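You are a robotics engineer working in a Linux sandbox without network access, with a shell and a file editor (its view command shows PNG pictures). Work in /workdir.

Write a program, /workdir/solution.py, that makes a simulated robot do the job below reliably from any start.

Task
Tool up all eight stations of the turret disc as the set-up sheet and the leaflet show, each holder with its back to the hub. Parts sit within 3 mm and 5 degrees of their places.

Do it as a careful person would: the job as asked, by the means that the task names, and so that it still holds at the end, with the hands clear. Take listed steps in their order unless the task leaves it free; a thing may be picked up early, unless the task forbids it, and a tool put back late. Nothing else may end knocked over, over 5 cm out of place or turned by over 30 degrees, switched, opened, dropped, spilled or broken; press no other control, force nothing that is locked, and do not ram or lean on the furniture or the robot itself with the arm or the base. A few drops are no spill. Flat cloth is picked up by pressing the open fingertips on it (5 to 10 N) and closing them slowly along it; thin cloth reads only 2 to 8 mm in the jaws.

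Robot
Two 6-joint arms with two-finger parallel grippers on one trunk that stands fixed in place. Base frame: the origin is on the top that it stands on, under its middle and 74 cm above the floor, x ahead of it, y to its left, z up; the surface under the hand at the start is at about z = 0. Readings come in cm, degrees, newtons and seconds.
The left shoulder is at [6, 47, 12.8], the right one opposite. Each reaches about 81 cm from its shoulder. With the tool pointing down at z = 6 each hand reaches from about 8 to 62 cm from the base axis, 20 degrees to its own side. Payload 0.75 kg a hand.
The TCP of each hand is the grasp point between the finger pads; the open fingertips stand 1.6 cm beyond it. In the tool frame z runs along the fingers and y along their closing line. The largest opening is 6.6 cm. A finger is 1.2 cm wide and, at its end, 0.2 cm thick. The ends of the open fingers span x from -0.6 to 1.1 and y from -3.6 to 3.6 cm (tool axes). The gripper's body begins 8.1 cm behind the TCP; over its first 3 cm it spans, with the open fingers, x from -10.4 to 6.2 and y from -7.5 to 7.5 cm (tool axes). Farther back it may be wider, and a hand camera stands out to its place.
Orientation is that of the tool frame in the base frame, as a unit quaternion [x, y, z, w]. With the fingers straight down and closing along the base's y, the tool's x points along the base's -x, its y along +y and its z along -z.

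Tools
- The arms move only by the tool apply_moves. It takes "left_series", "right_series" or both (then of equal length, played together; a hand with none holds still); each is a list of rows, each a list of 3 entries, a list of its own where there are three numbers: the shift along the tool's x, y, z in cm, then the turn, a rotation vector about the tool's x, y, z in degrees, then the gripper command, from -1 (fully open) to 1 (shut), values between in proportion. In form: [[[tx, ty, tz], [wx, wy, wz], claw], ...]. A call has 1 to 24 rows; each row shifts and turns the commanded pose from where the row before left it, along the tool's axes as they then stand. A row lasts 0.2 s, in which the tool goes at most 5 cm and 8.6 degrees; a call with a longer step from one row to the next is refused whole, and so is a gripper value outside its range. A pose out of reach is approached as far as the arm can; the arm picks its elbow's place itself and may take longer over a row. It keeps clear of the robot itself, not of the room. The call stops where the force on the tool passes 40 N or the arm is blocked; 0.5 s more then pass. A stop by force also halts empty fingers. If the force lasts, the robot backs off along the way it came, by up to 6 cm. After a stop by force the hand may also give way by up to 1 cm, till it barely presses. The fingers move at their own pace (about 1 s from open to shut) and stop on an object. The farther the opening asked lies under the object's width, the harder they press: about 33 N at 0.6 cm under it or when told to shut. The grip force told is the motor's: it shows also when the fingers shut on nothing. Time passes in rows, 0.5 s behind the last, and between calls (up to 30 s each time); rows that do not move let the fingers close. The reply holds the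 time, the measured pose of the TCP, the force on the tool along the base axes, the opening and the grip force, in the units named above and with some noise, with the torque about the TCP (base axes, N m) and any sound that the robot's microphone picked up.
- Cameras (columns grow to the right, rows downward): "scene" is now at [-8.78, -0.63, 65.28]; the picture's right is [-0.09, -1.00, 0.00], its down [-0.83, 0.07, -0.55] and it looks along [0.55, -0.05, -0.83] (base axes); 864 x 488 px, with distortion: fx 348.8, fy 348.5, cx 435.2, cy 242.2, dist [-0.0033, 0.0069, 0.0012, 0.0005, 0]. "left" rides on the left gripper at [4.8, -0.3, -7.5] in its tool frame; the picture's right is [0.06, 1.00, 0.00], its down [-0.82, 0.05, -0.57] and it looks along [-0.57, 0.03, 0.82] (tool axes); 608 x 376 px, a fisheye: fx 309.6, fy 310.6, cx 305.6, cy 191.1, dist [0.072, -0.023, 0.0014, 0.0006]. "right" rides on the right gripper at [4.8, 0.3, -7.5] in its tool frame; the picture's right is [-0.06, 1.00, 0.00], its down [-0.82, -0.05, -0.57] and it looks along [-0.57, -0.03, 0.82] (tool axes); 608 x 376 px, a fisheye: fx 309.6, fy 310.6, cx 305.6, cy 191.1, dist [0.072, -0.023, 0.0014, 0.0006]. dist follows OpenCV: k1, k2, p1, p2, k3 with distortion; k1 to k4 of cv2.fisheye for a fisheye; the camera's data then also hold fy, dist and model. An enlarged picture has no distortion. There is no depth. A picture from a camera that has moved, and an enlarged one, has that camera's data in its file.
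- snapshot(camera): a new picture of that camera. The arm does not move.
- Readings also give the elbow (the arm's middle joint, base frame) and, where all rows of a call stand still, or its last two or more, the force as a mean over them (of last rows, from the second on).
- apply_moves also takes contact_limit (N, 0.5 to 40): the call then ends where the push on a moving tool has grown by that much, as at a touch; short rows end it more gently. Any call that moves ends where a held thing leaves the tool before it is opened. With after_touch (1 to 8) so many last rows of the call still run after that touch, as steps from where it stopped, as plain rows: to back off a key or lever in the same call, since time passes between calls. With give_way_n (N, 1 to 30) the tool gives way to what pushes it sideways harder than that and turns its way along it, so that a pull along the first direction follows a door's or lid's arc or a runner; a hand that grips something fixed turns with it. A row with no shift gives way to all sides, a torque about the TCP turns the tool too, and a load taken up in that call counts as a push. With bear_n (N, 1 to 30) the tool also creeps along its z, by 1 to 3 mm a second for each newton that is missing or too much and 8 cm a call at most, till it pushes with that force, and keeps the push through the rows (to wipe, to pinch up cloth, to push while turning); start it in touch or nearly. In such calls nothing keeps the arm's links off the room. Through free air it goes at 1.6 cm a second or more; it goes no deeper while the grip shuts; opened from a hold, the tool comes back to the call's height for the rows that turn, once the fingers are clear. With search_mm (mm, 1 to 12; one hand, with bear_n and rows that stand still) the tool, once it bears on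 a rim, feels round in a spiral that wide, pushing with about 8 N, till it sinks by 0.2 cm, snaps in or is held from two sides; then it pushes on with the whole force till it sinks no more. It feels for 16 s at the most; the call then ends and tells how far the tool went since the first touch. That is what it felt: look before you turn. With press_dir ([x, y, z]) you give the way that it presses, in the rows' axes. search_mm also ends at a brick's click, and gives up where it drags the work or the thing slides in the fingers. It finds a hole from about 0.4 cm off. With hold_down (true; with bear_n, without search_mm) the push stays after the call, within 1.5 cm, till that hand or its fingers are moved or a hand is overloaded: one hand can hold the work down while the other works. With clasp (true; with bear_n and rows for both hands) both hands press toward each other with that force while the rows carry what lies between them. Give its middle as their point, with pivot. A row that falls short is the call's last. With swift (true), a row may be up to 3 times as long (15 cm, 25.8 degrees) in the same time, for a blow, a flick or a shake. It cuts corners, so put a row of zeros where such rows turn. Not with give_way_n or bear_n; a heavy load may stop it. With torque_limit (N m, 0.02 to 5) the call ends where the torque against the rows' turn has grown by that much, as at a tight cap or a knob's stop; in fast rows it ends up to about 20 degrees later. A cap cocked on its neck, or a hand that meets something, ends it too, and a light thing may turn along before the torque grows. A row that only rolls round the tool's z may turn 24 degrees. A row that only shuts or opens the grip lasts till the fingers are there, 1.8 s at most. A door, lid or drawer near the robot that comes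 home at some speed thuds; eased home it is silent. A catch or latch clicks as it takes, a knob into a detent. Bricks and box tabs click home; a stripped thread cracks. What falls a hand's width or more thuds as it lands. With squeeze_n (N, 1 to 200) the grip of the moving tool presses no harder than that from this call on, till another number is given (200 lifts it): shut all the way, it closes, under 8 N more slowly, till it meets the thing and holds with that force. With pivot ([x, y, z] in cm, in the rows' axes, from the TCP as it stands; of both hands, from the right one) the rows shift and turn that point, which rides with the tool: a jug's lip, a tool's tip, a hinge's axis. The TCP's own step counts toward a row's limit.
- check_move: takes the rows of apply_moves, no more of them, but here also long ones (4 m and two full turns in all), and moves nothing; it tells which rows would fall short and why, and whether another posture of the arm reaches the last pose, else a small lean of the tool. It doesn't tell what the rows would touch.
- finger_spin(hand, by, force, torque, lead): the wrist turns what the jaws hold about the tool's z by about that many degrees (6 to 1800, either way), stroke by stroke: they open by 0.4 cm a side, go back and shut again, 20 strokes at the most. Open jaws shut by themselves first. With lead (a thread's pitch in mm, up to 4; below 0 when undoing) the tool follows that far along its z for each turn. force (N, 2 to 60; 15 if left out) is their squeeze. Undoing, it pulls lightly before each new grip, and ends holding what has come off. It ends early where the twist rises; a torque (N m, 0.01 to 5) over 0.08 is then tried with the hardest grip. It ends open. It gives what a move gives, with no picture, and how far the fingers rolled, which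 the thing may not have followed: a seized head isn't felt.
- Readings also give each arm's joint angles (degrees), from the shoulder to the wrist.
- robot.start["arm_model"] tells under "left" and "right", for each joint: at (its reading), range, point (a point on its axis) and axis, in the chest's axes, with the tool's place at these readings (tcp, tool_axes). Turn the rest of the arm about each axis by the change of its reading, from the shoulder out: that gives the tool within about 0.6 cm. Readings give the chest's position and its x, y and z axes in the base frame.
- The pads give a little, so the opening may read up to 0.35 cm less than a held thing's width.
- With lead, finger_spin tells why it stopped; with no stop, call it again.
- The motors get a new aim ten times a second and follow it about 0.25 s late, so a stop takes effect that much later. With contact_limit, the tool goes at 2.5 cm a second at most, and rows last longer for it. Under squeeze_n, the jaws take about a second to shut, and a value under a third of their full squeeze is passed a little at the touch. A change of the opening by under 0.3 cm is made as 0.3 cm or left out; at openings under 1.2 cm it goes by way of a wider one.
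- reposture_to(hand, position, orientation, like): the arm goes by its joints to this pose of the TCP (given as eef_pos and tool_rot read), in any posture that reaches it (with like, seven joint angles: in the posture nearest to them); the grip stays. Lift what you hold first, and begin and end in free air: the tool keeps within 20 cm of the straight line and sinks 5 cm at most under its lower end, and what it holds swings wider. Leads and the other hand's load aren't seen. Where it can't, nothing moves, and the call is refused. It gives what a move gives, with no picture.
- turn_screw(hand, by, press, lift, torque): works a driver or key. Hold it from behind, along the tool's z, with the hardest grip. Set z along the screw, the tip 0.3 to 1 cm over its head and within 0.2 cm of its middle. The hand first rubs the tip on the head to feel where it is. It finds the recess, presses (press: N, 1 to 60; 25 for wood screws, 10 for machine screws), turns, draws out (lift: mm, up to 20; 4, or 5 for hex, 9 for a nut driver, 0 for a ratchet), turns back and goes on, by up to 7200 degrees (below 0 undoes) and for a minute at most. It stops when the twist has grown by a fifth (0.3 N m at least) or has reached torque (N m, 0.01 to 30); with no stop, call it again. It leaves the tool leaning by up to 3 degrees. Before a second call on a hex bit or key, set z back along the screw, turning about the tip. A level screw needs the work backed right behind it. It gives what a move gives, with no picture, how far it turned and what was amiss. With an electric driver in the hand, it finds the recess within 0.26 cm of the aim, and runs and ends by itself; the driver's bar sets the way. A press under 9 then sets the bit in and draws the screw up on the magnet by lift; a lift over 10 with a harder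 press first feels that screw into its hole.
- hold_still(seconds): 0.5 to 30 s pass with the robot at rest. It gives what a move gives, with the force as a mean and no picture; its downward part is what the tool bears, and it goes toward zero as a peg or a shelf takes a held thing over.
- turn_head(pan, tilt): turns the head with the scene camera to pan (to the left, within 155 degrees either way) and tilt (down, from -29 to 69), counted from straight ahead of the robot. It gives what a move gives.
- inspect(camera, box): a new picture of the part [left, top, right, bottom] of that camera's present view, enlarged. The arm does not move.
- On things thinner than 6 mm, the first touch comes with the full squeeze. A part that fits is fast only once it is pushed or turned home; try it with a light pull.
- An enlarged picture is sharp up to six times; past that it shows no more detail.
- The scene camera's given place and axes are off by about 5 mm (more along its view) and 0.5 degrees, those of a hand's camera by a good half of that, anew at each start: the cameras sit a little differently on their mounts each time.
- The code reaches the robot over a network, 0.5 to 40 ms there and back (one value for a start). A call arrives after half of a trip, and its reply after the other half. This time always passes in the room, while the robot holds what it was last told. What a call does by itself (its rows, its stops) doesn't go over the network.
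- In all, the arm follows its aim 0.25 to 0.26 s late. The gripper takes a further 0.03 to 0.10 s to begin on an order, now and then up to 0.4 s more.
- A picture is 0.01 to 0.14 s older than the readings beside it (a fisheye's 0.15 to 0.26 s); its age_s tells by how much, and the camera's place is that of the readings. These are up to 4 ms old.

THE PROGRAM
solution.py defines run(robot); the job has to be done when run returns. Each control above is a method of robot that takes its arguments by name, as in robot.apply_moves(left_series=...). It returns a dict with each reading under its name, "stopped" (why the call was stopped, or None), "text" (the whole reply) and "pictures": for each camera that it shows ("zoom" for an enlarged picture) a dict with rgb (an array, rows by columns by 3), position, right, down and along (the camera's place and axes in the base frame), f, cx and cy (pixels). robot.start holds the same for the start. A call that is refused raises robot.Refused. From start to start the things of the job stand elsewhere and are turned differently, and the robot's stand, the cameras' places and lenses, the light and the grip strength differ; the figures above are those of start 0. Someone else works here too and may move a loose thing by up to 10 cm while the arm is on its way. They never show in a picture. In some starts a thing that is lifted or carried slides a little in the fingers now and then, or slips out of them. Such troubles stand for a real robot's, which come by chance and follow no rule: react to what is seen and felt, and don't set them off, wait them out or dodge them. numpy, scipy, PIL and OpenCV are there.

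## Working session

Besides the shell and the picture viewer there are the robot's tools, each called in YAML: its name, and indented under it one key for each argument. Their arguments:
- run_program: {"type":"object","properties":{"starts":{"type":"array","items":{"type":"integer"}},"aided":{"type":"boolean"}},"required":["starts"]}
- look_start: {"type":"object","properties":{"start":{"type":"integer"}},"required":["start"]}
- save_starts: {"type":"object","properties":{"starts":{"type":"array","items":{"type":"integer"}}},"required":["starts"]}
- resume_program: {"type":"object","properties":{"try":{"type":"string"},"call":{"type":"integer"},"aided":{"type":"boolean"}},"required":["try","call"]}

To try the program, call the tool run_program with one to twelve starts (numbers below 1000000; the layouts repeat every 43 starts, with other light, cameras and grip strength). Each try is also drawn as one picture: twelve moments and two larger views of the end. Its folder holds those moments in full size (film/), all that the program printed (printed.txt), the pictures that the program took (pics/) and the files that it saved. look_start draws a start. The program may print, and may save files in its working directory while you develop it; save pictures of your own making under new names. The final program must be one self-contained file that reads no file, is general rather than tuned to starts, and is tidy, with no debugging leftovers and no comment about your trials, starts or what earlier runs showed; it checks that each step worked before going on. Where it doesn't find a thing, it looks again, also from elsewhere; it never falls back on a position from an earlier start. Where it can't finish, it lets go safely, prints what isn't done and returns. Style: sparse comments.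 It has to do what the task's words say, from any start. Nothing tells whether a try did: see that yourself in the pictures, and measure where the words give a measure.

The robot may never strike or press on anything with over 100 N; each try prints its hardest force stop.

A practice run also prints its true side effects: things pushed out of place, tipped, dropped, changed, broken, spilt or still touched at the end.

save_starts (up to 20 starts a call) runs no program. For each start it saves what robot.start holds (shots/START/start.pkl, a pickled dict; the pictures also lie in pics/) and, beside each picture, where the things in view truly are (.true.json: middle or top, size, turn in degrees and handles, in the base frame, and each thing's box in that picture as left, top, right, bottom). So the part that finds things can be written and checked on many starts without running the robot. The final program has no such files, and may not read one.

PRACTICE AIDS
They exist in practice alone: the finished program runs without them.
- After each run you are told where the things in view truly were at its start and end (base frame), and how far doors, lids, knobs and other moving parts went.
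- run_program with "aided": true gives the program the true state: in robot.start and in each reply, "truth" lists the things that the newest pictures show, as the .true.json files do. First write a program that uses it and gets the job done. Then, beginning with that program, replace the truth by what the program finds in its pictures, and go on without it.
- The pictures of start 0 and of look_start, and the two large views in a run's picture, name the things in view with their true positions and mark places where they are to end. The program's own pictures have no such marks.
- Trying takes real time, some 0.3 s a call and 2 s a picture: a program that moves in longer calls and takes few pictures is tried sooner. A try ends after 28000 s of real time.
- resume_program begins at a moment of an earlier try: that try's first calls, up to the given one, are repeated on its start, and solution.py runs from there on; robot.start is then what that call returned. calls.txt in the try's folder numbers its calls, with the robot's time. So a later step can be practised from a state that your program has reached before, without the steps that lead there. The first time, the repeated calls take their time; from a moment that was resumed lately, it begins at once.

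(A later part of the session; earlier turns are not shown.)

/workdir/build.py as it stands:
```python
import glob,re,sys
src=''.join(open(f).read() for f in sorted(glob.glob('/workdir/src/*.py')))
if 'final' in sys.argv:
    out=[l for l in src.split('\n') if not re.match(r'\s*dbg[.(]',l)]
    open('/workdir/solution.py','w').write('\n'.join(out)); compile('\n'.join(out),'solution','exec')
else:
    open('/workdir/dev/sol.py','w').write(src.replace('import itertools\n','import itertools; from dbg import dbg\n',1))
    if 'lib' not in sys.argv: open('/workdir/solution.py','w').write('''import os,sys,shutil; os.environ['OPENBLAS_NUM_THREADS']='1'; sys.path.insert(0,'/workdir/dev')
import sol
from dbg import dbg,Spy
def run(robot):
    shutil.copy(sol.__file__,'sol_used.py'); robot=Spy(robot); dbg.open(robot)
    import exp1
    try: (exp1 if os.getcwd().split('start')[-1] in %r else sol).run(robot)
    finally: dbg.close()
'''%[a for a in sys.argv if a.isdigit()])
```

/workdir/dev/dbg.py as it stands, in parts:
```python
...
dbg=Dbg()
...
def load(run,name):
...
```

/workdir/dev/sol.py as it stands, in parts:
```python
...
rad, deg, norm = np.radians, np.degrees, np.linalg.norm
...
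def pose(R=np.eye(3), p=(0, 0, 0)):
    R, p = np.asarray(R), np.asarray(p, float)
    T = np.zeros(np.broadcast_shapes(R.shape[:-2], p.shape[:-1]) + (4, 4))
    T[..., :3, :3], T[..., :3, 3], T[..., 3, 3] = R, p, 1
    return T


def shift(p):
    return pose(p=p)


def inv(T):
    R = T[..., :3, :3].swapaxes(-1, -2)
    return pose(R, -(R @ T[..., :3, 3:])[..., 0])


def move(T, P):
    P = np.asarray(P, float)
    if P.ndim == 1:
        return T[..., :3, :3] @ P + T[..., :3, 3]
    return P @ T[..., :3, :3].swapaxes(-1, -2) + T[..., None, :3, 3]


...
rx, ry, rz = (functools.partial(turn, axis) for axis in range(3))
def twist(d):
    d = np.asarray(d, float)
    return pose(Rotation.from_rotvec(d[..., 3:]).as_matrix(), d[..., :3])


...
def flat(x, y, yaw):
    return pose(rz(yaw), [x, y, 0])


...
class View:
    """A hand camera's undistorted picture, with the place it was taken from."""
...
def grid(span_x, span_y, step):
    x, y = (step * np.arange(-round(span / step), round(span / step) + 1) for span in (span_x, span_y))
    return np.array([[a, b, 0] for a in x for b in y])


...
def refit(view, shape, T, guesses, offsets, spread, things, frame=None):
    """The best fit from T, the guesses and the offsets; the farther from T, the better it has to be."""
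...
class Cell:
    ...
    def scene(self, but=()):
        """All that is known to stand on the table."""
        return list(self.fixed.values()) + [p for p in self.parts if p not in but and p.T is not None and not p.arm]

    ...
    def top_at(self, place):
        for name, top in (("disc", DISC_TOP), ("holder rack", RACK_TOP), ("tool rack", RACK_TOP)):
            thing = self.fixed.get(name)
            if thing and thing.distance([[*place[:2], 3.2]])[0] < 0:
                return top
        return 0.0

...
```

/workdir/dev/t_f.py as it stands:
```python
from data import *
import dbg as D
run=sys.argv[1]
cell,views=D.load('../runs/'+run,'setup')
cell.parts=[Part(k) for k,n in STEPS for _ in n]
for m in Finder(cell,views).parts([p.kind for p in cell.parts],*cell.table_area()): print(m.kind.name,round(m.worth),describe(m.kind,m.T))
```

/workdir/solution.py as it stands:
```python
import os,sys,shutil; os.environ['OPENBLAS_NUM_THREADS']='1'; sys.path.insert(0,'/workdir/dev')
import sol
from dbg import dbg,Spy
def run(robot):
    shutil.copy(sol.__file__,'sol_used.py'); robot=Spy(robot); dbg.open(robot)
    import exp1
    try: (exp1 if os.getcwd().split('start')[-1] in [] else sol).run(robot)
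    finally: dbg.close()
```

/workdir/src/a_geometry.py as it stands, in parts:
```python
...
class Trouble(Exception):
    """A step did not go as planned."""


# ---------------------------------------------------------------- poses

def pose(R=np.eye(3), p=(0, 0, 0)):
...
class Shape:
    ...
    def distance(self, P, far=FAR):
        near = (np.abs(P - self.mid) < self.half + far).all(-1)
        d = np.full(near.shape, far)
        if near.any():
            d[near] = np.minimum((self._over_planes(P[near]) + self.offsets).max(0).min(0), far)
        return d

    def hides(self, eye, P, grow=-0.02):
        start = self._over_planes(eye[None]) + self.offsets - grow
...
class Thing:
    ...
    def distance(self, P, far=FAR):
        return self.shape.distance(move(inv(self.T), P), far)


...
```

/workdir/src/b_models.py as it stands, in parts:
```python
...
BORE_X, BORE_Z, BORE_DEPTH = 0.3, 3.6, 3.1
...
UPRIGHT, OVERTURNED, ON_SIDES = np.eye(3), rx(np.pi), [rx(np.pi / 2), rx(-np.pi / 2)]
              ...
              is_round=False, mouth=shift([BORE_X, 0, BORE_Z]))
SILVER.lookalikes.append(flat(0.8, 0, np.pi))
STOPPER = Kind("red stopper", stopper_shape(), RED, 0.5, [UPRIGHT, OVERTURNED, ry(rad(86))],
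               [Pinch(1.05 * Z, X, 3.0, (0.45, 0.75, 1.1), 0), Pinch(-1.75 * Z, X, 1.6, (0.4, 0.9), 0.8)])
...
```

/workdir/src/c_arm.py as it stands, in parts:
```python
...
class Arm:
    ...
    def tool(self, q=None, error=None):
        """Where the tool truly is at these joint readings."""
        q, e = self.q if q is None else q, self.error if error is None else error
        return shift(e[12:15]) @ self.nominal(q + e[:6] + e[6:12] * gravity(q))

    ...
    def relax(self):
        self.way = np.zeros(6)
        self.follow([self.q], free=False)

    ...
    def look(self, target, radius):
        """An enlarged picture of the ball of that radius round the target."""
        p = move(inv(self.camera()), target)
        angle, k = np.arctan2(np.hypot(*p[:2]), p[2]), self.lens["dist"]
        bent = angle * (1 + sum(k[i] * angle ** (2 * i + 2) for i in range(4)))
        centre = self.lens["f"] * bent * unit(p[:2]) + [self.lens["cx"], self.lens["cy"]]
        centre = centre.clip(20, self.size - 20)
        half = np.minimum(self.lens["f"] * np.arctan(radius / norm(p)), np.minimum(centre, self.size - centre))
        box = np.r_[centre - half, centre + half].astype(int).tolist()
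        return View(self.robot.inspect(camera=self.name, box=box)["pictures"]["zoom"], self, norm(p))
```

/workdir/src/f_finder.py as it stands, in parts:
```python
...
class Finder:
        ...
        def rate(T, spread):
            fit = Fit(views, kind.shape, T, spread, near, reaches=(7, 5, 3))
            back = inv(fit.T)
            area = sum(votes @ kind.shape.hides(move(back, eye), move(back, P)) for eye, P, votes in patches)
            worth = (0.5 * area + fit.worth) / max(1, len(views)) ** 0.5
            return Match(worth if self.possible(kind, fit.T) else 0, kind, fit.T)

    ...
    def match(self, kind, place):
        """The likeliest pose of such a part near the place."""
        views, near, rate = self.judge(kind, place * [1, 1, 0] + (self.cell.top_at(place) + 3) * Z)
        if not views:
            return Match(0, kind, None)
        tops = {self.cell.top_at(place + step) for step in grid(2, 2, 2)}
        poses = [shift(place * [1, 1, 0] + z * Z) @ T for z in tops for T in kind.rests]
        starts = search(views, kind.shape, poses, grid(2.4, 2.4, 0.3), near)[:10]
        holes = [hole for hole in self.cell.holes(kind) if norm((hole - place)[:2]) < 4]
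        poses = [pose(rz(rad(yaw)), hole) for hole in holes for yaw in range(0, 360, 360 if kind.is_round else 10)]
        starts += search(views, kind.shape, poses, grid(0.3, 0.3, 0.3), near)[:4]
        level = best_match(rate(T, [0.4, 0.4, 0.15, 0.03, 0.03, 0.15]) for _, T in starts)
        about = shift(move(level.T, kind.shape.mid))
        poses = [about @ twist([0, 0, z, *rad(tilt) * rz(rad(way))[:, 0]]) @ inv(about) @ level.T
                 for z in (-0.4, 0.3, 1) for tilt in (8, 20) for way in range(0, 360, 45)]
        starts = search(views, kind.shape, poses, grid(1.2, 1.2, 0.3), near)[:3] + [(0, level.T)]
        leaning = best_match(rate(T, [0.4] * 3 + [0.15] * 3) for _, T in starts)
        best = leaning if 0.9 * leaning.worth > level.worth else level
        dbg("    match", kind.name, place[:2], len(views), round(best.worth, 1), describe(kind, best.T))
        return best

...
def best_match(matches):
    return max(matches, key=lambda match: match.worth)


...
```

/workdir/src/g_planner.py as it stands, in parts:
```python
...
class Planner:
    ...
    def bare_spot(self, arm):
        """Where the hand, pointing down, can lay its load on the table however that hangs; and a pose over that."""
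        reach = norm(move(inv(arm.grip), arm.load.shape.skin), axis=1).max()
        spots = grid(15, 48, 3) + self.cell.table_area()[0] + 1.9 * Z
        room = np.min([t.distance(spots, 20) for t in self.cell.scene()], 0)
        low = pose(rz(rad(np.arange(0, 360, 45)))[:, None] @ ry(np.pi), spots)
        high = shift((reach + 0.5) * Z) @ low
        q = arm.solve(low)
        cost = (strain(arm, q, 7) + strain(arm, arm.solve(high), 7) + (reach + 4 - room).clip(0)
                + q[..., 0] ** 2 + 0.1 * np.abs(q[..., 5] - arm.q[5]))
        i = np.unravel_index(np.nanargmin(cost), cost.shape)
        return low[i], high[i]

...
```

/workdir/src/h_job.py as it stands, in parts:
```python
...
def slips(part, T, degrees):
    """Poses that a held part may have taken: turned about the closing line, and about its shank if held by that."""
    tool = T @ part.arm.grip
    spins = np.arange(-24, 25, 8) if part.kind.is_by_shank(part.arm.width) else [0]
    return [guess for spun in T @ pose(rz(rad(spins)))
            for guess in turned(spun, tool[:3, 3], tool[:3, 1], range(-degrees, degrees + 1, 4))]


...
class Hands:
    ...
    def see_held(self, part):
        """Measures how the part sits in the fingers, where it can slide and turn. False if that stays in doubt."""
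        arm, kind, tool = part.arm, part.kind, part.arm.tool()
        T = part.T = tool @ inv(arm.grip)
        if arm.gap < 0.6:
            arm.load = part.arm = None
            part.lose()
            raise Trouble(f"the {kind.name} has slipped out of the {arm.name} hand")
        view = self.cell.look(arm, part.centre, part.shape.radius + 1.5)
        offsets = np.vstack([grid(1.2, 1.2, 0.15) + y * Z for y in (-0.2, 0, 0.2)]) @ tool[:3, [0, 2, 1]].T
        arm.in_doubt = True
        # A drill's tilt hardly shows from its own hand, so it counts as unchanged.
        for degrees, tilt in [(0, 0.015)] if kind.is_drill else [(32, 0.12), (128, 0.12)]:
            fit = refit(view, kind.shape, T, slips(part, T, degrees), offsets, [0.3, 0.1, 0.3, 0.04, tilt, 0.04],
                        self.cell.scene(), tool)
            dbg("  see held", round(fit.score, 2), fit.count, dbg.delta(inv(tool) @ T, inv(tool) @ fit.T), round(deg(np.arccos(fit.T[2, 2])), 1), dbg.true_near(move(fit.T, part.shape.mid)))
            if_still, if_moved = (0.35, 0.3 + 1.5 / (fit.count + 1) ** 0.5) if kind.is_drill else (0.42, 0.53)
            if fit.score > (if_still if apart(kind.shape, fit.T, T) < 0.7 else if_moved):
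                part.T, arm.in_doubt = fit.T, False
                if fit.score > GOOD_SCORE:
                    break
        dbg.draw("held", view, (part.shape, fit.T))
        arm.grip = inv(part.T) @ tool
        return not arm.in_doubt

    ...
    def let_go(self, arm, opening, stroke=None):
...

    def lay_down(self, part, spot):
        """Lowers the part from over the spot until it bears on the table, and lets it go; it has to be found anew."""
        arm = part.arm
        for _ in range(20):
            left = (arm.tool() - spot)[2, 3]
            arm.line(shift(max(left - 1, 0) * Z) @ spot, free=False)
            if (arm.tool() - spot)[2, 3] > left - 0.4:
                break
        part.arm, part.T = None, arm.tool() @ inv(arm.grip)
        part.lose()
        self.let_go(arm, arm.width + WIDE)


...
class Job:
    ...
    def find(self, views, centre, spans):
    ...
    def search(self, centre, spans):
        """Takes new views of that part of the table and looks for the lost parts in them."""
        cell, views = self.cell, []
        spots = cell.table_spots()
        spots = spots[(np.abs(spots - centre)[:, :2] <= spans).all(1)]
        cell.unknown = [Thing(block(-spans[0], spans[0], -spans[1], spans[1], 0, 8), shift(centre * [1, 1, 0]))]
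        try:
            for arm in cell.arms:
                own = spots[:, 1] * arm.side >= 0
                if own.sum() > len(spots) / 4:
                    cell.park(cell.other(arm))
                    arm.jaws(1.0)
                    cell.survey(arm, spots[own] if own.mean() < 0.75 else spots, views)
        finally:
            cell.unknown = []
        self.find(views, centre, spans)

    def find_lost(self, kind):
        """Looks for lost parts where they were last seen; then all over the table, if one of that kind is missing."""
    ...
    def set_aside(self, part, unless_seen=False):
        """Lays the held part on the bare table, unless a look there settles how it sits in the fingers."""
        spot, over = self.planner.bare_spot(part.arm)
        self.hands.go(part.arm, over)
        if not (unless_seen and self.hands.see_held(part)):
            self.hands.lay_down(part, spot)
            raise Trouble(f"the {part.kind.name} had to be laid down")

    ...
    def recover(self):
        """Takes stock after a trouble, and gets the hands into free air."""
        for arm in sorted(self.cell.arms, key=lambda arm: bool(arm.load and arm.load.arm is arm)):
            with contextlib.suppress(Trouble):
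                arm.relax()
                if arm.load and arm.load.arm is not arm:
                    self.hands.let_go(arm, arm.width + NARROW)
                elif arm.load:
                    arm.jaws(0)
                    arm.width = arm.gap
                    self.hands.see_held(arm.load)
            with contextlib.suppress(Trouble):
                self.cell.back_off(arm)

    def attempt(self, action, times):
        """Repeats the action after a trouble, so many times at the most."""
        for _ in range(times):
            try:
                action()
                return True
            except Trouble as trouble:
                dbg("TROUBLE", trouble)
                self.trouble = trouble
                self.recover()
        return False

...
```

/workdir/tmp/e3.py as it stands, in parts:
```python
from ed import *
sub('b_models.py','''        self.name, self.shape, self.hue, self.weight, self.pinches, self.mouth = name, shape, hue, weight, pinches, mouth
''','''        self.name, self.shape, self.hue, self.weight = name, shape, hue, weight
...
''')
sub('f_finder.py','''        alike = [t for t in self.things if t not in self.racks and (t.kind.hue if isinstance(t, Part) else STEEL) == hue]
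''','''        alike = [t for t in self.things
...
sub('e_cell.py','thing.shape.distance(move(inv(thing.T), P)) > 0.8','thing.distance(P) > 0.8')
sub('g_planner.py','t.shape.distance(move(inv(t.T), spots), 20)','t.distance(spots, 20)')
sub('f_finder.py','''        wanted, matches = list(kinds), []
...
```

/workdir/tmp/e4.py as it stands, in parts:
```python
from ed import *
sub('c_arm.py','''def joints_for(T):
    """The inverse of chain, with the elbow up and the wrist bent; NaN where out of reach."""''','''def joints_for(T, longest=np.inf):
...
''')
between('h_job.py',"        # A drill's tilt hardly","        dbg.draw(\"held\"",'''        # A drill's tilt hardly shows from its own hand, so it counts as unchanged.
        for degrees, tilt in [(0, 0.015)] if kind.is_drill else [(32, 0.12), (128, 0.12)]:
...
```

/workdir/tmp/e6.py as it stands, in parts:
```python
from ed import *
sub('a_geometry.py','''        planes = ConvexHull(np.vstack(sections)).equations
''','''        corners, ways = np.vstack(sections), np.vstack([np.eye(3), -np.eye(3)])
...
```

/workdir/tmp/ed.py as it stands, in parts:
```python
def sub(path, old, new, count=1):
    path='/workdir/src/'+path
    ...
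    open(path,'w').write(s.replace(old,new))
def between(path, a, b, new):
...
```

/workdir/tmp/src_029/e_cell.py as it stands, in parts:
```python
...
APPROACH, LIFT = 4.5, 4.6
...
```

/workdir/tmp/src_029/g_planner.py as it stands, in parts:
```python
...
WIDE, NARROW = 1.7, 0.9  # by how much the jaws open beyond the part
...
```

```bash
cd /workdir && tmp/lg 033_start50 'found\|PLAN\|TROUBLE\|STOP\|grip\|see held\|see loose\|NOTE\|end:' 200 | head -90; cat runs/033_start50/printed.txt | tail -20
```

```text
[158 c118 p34] found black drill 18 at [37.3 -40.4 5.7], ln 0, yaw 0
[158 c118 p34] found reamer 11 at [37.4 -34.4 6.1], ln 1, yaw -0
[158 c118 p34] found gold drill 7 at [30.4 -34.4 4.3], ln 1, yaw 0
[158 c118 p34] found BLK 52 at [35.5 22.6 3.7], ln 1, yaw -91
[158 c118 p34] found BLK 44 at [15.7 2.3 1.7], ln 90, yaw -140
[158 c118 p34] found BLK 39 at [45.7 24.6 6.8], ln 170, yaw -158
[158 c118 p34] found SLV 38 at [35.8 33.7 4.], ln 1, yaw -91
[158 c118 p34] found SLV 34 at [10.5 10.9 3.3], ln 0, yaw 126
[158 c118 p34] found SLV 26 at [52. 37.3 3.3], ln 0, yaw -99
[158 c118 p34] found red stopper 19 at [51.2 -31.6 2.2], ln 0, yaw -0
[158 c118 p34] found brass sleeve 16 at [13. -31.6 2.], ln 0, yaw -0
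[158 c118 p34] found brass sleeve 16 at [41.9 -28.1 1.9], ln 0, yaw 0
[158 c118 p34] found red stopper 12 at [40.3 -45.1 2.3], ln 0, yaw -0
[158 c118 p34] PLAN BLK 6 at [35.5 22.6 3.7], ln 1, yaw -91 cost 3.8 left w3.6 lean15 c0.7
[193 c122 p35] see loose 0.77 139 31.4 d[0.11 0.06 -0.02][0.1 0.5 0.2] true black [35.0, 23.0, 3.6] y-90.0 t0
[200 c129 p35] grip 3.56 3.56 [0.06 -0.07 0.01] [0.04 0.09 -0.08] d[-0.04 0.12 -0.08][0.2 -0. 0.4] [2.2 -1.1 6.1 0.11 0. 0.02]
[206 c135 p36] see held 0.77 111 d[-0.07 0. -0.05][0. -0.4 -0.1] 1.2 true black [35.0, 22.9, 8.3] y-90.0 t0
[206 c135 p36] PLAN BLK 6 at [35.6 22.5 8.3], ln 1, yaw -91 cost 2.4 left
[213 c139 p37] see held 0.75 111 d[0. 0.01 -0.01][-0. 0.1 -0.2] 0.4 true black [44.7, 8.6, 11.6] y45.0 t1
[228 c155 p39] see held 0.75 111 d[0.01 0.01 -0.][-0.1 0.2 0.] 0.2 true black [45.1, 8.1, 7.0] y45.0 t1
[234 c162 p41] PLAN BLK 1 at [15.7 2.3 1.7], ln 90, yaw -140 cost 6.3 left w4.4 lean15 c2.1 > right w3.6 lean64 c0.5
[241 c166 p42] see loose 0.74 149 30.6 d[0.12 0.02 -0.01][-0.3 -0.7 -0.] true black [15.5, 2.3, 1.8] y-139.0 t90
[249 c173 p42] grip 4.36 4.38 [0.02 -0.11 -0.12] [0.3 -0.16 0.11] d[-0.09 -0.08 0.14][-0.3 0.1 -0.] [3.1 -10.9 0.3 0.29 0.24 -0.02]
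[251 c175 p43] see held 0.77 130 d[-0. 0.01 -0.01][-0.1 -0.3 0.4] 91.0 true black [15.4, 2.2, 6.3] y-139.0 t90
[251 c175 p43] PLAN BLK 1 at [15.6 2.2 6.1], ln 91, yaw -140 cost 4.2 left > right w3.6 lean86 c0.5
[258 c180 p44] see held 0.8 130 d[0. -0. -0.02][-0. -0.1 0.1] 81.4 true black [16.5, 1.9, 16.4] y-5.0 t80
[272 c191 p45] grip 3.56 3.56 [-0.02 0.01 0.03] [0.15 0.14 -0.34] d[0.08 0.08 0.04][-0.1 -0. -0.1] [-0.9 -5.6 1.6 0.16 0.08 0.16]
[283 c200 p46] see held 0.68 131 d[0.12 -0.02 -0.16][0.1 0.9 0.7] 80.6 true black [16.5, 2.0, 16.5] y-5.0 t80
[283 c200 p46] PLAN BLK 1 at [16.8 1.9 16.6], ln 81, yaw -5 cost 0.1 right
[292 c204 p47] see held 0.77 130 d[0.01 -0.01 -0.03][0.4 0.1 0.1] 0.8 true black [25.2, -0.5, 11.7] y-180.0 t1
[310 c224 p49] see held 0.74 130 d[-0. -0. -0.][0. -0. 0.] 0.3 true black [25.6, 0.0, 7.0] y-180.0 t0
[316 c231 p51] PLAN BLK 4 at [45.7 24.6 6.8], ln 170, yaw -158 cost 7.2 left w1.2 lean6 c1.7 > right w3.6 lean76 c0.4
[332 c239 p52] see loose 0.53 150 20.8 d[0.11 -0.04 0.04][0.4 -1.2 -0.] true black [44.8, 25.1, 3.7] y-157.0 t6
[339 c246 p52] grip 1.17 1.17 [-0.07 0.04 -0.04] [-0.17 -0.02 -0.08] d[-0.1 -0.02 -0.11][-0.1 -0. -0.4] [2.2 -2.9 6. 0.22 0.09 0.05]
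[342 c248 p53] see held 0.51 103 d[0.05 0.03 -0.03][-0.1 2.2 0.2] 172.9 true black [44.8, 25.1, 8.2] y-158.0 t7
[342 c248 p53] see held 0.51 103 d[0.05 0.03 -0.03][-0.1 2.2 0.2] 172.9 true black [44.8, 25.1, 8.2] y-158.0 t7
[342 c248 p53] PLAN BLK 4 at [45.9 24.6 11.1], ln 173, yaw -159 cost 5.5 left > right w3.6 lean78 c0.4
[351 c254 p54] see held 0.52 98 d[-0.02 0. 0.03][0.1 0.3 0.2] 78.3 true black [20.0, 0.2, 16.1] y72.0 t101
[351 c254 p54] see held 0.52 98 d[-0.02 0. 0.03][0.1 0.3 0.2] 78.3 true black [20.0, 0.2, 16.1] y72.0 t101
[364 c265 p55] grip 3.56 3.56 [-0.01 -0.04 -0.02] [-0.28 0.25 -0.12] d[0.09 0.04 -0.03][0. -0.2 0.2] [-1.6 -5.6 1.7 -0.13 -0.05 0.07]
[376 c274 p56] see held 0.38 138 d[-0.1 -0.03 0.1][0.2 0.1 0.5] 80.0 true black [20.0, 0.2, 16.3] y72.0 t101
[376 c274 p56] see held 0.38 138 d[-0.1 -0.03 0.1][0.2 0.1 0.5] 80.0 true black [20.0, 0.2, 16.3] y72.0 t101
[383 c278 p57] see held 0.4 137 d[0.01 -0.03 0.06][0.1 -0. 0.2] 0.2 true black [15.2, -19.3, 9.1] y-134.0 t179
[383 c278 p57] see held 0.4 137 d[0.01 -0.03 0.06][0.1 -0. 0.2] 0.2 true black [15.2, -19.3, 9.1] y-134.0 t179
[397 c290 p57] TROUBLE the BLK had to be laid down
[404 c295 p57] NOTE apply_moves heard: thud
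[404 c295 p57] NOTE apply_moves stopped in row 11 (right hand): the held thing left the tool; the commanded pose is now the measured one
[404 c295 p57] STOP right [75. -10.1 98.8 -3.5 92.9 -87.2] time_s: 403.6
[404 c295 p57] end: wall 611 cpu 88 MB 270
    ~~~~~~^^
  File "/workdir/dev/sol.py", line 2172, in step
    self.find_lost(kind)
    ~~~~~~~~~~~~~~^^^^^^
  File "/workdir/dev/sol.py", line 2079, in find_lost
    self.search(part.last_seen, (14, 14))
    ~~~~~~~~~~~^^^^^^^^^^^^^^^^^^^^^^^^^^
  File "/workdir/dev/sol.py", line 2073, in search
    self.find(views, centre, spans)
    ~~~~~~~~~^^^^^^^^^^^^^^^^^^^^^^
  File "/workdir/dev/sol.py", line 2051, in find
    for match in Finder(self.cell, views).parts([part.kind for part in lost], centre, spans):
                 ~~~~~~~~~~~~~~~~~~~~~~~~~~~~~~^^^^^^^^^^^^^^^^^^^^^^^^^^^^^^^^^^^^^^^^^^^^^
  File "/workdir/dev/sol.py", line 1489, in parts
    for place in self.blobs(hue, centre, spans, 2 * len(alike) + 3) if alike else []:
                 ~~~~~~~~~~^^^^^^^^^^^^^^^^^^^^^^^^^^^^^^^^^^^^^^^^
  File "/workdir/dev/sol.py", line 1402, in blobs
    levels.append(cv2.blur(total.clip(0).reshape(shape), (3, 3)).ravel())
                           ~~~~~~~~~~~~~~~~~~~~~^^^^^^^
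ValueError: cannot reshape array of size 1 into shape (41,41)
```

```bash
cd /workdir/tmp && cp -r ../src src_033 && cat > e34.py <<'EOF'
from ed import *
sub('b_models.py','SILVER.lookalikes.append(flat(0.8, 0, np.pi))\n','BLACK.lookalikes += [pose(OVERTURNED, 3.1 * Z)]\nSILVER.lookalikes += [flat(0.8, 0, np.pi), pose(OVERTURNED, BORE_Z * Z)]\n')
between('f_finder.py','        tops = {self.cell.top_at','        best = leaning if','''        tops = {self.cell.top_at(place + step) for step in grid(2, 2, 2)}
        poses = [shift(place * [1, 1, 0] + z * Z) @ T for z in tops for T in kind.rests]
        starts = search(views, kind.shape, poses, grid(2.4, 2.4, 0.3), near)[:10]
        holes = [hole for hole in self.cell.holes(kind) if norm((hole - place)[:2]) < 4]
        poses = [pose(rz(rad(yaw)), hole) for hole in holes for yaw in range(0, 360, 360 if kind.is_round else 10)]
        starts += search(views, kind.shape, poses, grid(0.3, 0.3, 0.3), near)[:4]
        level = best_match(rate(T, [0.4, 0.4, 0.15, 0.03, 0.03, 0.15]) for _, T in starts)
        about = shift(move(level.T, kind.balance))
        poses = [about @ twist([0, 0, z, *rad(tilt) * rz(rad(way))[:, 0]]) @ inv(about) @ level.T
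                 for z in (-0.4, 0.3, 1) for tilt in (8, 20) for way in range(0, 360, 45)]
        starts = [T for _, T in search(views, kind.shape, poses, grid(1.2, 1.2, 0.3), near)[:3]] + [level.T]
        leaning = best_match(rate(T, [0.4] * 3 + [0.15] * 3) for T in starts)
        leaning = best_match([leaning] + [rate(leaning.T @ alike, [0.4] * 3 + [0.15] * 3)
                                          for alike in kind.lookalikes[1:]])
''')
sub('h_job.py','''            fit = refit(view, kind.shape, T, slips(part, T, degrees), offsets, [0.3, 0.1, 0.3, 0.04, tilt, 0.04],
                        self.cell.scene(), tool)
''','''            guesses = slips(part, T, degrees) + [T @ alike for alike in kind.lookalikes if alike[2, 2] < 0 < degrees - 90]
            fit = refit(view, kind.shape, T, guesses, offsets, [0.3, 0.1, 0.3, 0.04, tilt, 0.04], self.cell.scene(), tool)
''')
EOF
python3 e34.py && cd .. && python3 build.py lib && cd dev && OPENBLAS_NUM_THREADS=1 python3 t_f.py 033_start50; cat data.py; sed -n 1,60p replay.py
```

```text
black drill 18 at [ 37.3 -40.4   5.7], leaning 0, turned 0
reamer 11 at [ 37.4 -34.4   6.1], leaning 1, turned -0
gold drill 7 at [ 30.4 -34.4   4.3], leaning 1, turned 0
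black holder 60 at [45.3 24.6  3.8], leaning 7, turned -158
black holder 52 at [35.5 22.6  3.7], leaning 1, turned -91
black holder 44 at [15.7  2.3  1.7], leaning 90, turned -140
silver holder 38 at [35.8 33.7  4. ], leaning 1, turned -91
silver holder 34 at [10.5 10.9  3.3], leaning 0, turned 126
silver holder 26 at [52.  37.3  3.3], leaning 0, turned -99
red stopper 19 at [ 51.2 -31.6   2.2], leaning 0, turned -0
brass sleeve 16 at [ 13.  -31.6   2. ], leaning 0, turned -0
brass sleeve 16 at [ 41.9 -28.1   1.9], leaning 0, turned 0
red stopper 12 at [ 40.3 -45.1   2.3], leaning 0, turned -0
import sys,glob; sys.path.insert(0,'../tmp')
from dbg import load,dbg
from tr import truth
from mont import mont
import cv2, numpy as np, sol
from sol import *
RUNS=[r for r in sorted(glob.glob('../runs/01[34]_start*')) if glob.glob(r+'/setup.pkl')]
def num(r): return int(r.split('start')[1])
def stands(cell,views,sv):
    disc=cell.fixed['disc'].T
    for side,name in ((1,'leaflet'),(-1,'sheet')):
        poses=[flat(disc[0,3]+28,disc[1,3]+26*side,rad(a)) for a in range(-10,11,2)]
        use=[v for v in sv+views if v.arm.side==side]
        f=search(use,STAND,poses,grid(8,12,0.4),cell.scene(),0.15)
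        cell.fixed[name]=Thing(STAND,Fit(use,STAND,f[0][1],[1,1,.1,.005,.005,.05],cell.scene(),reaches=(8,5,3)).T)
def cell_of(run,name='setup'):
    import dbg as D
    cell=D.load('../runs/'+run,name)[0]
    kinds={k.name:k for k,_ in STEPS}
    for p in cell.parts: p.kind=kinds[p.kind.name]; p.shape=p.kind.shape
    return cell
from data import *
import pickle
def views(run,labels):
    run='../runs/'+run; cell=load(run,'setup')[0]; files=sorted(glob.glob(f"{run}/pics/*zoom.png"),key=lambda f:int(f.split("/")[-1].split("_")[0]))
    for r in pickle.load(open(run+'/rec.pkl','rb')):
        if r[0]=='view' and r[1] in labels:
            _,label,index,name,q,gap,T,f,c,grain,Ts=r[:11]; arm=cell.arms[name=='right']; arm.gap=gap; arm.q=q
            v=View(dict(rgb=cv2.imread(files[index-1])[:,:,::-1].copy(),f=f,cx=c[0],cy=c[1]),arm,10); v.grain=grain; v.index=index; v.label=label
            v.kinds=r[11] if len(r)>11 else None
            yield cell,v,Ts
def overlay(v,*items,size=400):
    k=size/v.size.max(); im=cv2.resize(v.rgb[:,:,::-1],None,fx=k,fy=k,interpolation=cv2.INTER_AREA)
    for (shape,T),c in zip(items,((0,255,0),(0,255,255),(255,0,255))):
        for p in v.edges(shape,T)[1]: cv2.circle(im,tuple(int(x) for x in ((p+.5)*k-.5).round()),1,c,-1)
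    cv2.putText(im,str(v.index),(3,14),0,0.5,(0,255,255),1)
    return im
```

```bash
cd /workdir/tmp && cat > e35.py <<'EOF'
from ed import *
between('h_job.py',"        # A drill's tilt hardly","            dbg(\"  see held\"",'''        overturned = [T @ alike for alike in kind.lookalikes if alike[2, 2] < 0]
        tilt, rounds = 0.12, [slips(part, T, 32), slips(part, T, 128) + overturned]
        if kind.is_drill:  # its tilt hardly shows from its own hand, so it counts as unchanged
            tilt, rounds = 0.015, [[T]]
        spread = [0.3, 0.1, 0.3, 0.04, tilt, 0.04]
        for guesses in rounds:
            fit = refit(view, kind.shape, T, guesses, offsets, spread, self.cell.scene(), tool)
''')
sub('h_job.py','''    def lay_down(self, part, spot):
        """Lowers the part from over the spot until it bears on the table, and lets it go; it has to be found anew."""
''','''    def lay_down(self, part, spot, over):
        """Lowers the part from over the spot until it bears on the table, and lets it go; it has to be found anew."""
''')
sub('h_job.py','''        self.let_go(arm, arm.width + WIDE)
''','''        self.let_go(arm, arm.width + WIDE, max(APPROACH, (over - arm.tool())[2, 3]))
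''')
sub('h_job.py','self.hands.lay_down(part, spot)','self.hands.lay_down(part, spot, over)')
sub('g_planner.py','''        high = shift((reach + 0.5) * Z) @ low
''','''        high = shift((max(reach, 2 * arm.load.shape.radius) + 0.5) * Z) @ low
''')
sub('h_job.py','''            cell.unknown = []
        self.find(views, centre, spans)
''','''            cell.unknown = []
        if views:
            self.find(views, centre, spans)
''')
sub('h_job.py','''            with contextlib.suppress(Trouble):
                arm.relax()''','''            with contextlib.suppress(*SETBACKS):
                arm.relax()''')
sub('h_job.py','''            with contextlib.suppress(Trouble):
                self.cell.back_off''','''            with contextlib.suppress(*SETBACKS):
                self.cell.back_off''')
sub('h_job.py','''            except Trouble as trouble:
                dbg("TROUBLE", trouble)
''','''            except SETBACKS as trouble:
                dbg("TROUBLE", trouble, "" if isinstance(trouble, Trouble) else __import__("traceback").format_exc())
''')
sub('a_geometry.py','''    """A step did not go as planned."""
''','''    """A step did not go as planned."""


SETBACKS = (Trouble, ValueError, ArithmeticError, cv2.error)  # the last three: a fit or a picture that fails
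''')
sub('a_geometry.py','''    if near.any():
        A = A[near]
        gap[near] = np.minimum(b.distance(move(A, a.skin)).min(1), a.distance(move(inv(A), b.skin)).min(1))
    return gap
''','''    for i in np.array_split(np.flatnonzero(near), near.sum() // 200 + 1) if near.any() else []:
        gap[i] = np.minimum(b.distance(move(A[i], a.skin)).min(1), a.distance(move(inv(A[i]), b.skin)).min(1))
    return gap
''')
sub('c_arm.py','''        return View(self.robot.inspect(camera=self.name, box=box)["pictures"]["zoom"], self, norm(p))
''','''        try:
            return View(self.robot.inspect(camera=self.name, box=box)["pictures"]["zoom"], self, norm(p))
        except self.robot.Refused as refusal:
            raise Trouble(f"a picture of the {self.name} camera was refused: {refusal}") from refusal
''')
EOF
python3 e35.py && cd .. && python3 build.py lib && sed -n 1,40p dev/t_plan.py; sed -n 95,110p src/e_cell.py; cat dev/exp1.py
```

```text
from data import *
import time,pickle
import os; SIDE=int(os.environ.get("SIDE",1))
OFF={'black':[2,0,0.15],'silver':[.4,0,.37],'red':[0,0,-.5],'brass':[0,0,-.65]}
class FakeRobot:
    start=pickle.load(open('../shots/0/start.pkl','rb'))
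def world(n):
    tr=truth(n); cell=Cell(FakeRobot); cell.unknown=[]; cell.parts=[]
    ream=[t for t in tr if t['name']=='long reamer'][0]['centre']; d=np.array([ream[0]-0.5,ream[1]+34])
    cell.fixed['disc']=Thing(DISC,flat(*d,0)); cell.fixed['holder rack']=Thing(HOLDER_RACK,flat(*(d+[-2,29]),0)); cell.fixed['tool rack']=Thing(TOOL_RACK,flat(*(d+[-3,-31]),0))
    cell.fixed['leaflet']=Thing(STAND,flat(d[0]+25,d[1]+24,0))
    cell.walls=[Thing(WALL,flat(0,d[1]+y,0)) for y in (-91,91)]
    for t in tr:
        k=t['name'].split()[0]; c=np.array(t['centre']); yaw=rad(t['yaw']); tilt=t['tilt']
        if t['name'] in('leaflet','set-up sheet'): cell.fixed[t['name']]=Thing(STAND,flat(*c[:2],yaw+np.pi/2))
        elif k in OFF:
            kind={'black':BLACK,'silver':SILVER,'red':STOPPER,'brass':SLEEVE}[k]
            if k=='black' and tilt==90: R=rx(np.pi/2*SIDE*(1 if int(c[0]*10)%2 else -1)) if c[2]<3 else ry(-np.pi/2)
            elif tilt==159: R=ry(rad(21))@rx(np.pi)
            else: R=ry(rad(tilt))
            T=pose(rz(yaw)@R,c)@shift(-np.array(OFF[k]))
            low=move(T,kind.shape.skin)[:,2].min()
            cell.parts.append(Part(kind,shift(max(0,-low)*Z)@T))
        elif k in('gold','long','thick'):
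            kind={'gold':GOLD_DRILL,'long':REAMER,'thick':BLACK_DRILL}[k]; cell.parts.append(Part(kind,shift([*c[:2],0.4+kind.depth])))
    return cell
def desc(h): 
    return f"{h.arm.name[0]}{h.width:.1f}"
if __name__=='__main__':
  dbg.quiet='v' not in sys.argv
  for n in [int(a) for a in sys.argv[1:] if a!='v']:
    cell=world(n); pl=Planner(cell); t0=time.time(); stacks=cell.stacks; out=[]
    for kind,numbers in STEPS:
        numbers=list(numbers)
        while numbers:
            parts=[p for p in cell.parts if p.kind is kind and not p.station]
            if not parts: break
            for p in cell.parts:
                if not p.station and pl.hemmed_in(p):
                    goal=pl.parking(p); plan=pl.plan(p,pl.picks(p),goal); out.append(f'STOW {p.kind.name}{p.centre.round()}:{plan.cost:.0f}')
                    yield via

        def length(path):
            return (np.abs(np.diff(path, axis=0)) * [3, 3, 2, 1, 1, 0.7]).max(1).sum()

        if free(start, goal):
            return [goal]
        outs, ins = list(ways_out(start)), list(ways_out(goal))
        for a, b in sorted(itertools.product(outs, ins), key=lambda via: length([start, *via, goal]))[1:30]:
            if free(a, b):
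                return [a, b, goal]
        trees = [[start, q] for q in outs], [[goal, q] for q in ins]
        for side in (0, 1) * 120:
            branch = trees[side][self.rng.integers(len(trees[side]))]
            step = self.rng.normal(size=6) * [0.4, 0.3, 0.3, 0.5, 0.4, 0.8] - [0, 0.3, 0, 0, 0, 0]
            via = (branch[-1] + self.rng.uniform(0.2, 1) * step).clip(*arm.limits.T)
from sol import *
def run(robot):
    cv2.setNumThreads(1)
    job=Job(robot); job.set_up(); cell=job.cell
    for kind in (REAMER,REAMER,GOLD_DRILL):
        part=next(p for p in cell.parts if p.kind is kind)
        def down():
            for _ in range(2):
                if not part.arm: job.hands.pick(part,job.planner.picks(part)[0],job.planner.way_out(part))
            job.set_aside(part)
        job.attempt(down,1)
        def up():
            if not part.arm: job.find_lost(kind); dbg.dump('after_%d'%dbg.pics,cell)
            if part.T is None: raise Trouble('none')
            job.bring(part,job.planner.parking(part))
        job.attempt(up,2)
        job.attempt(job.clear_hands,2)
```

```bash
cd /workdir && python3 build.py
```

```text
(no output)
```

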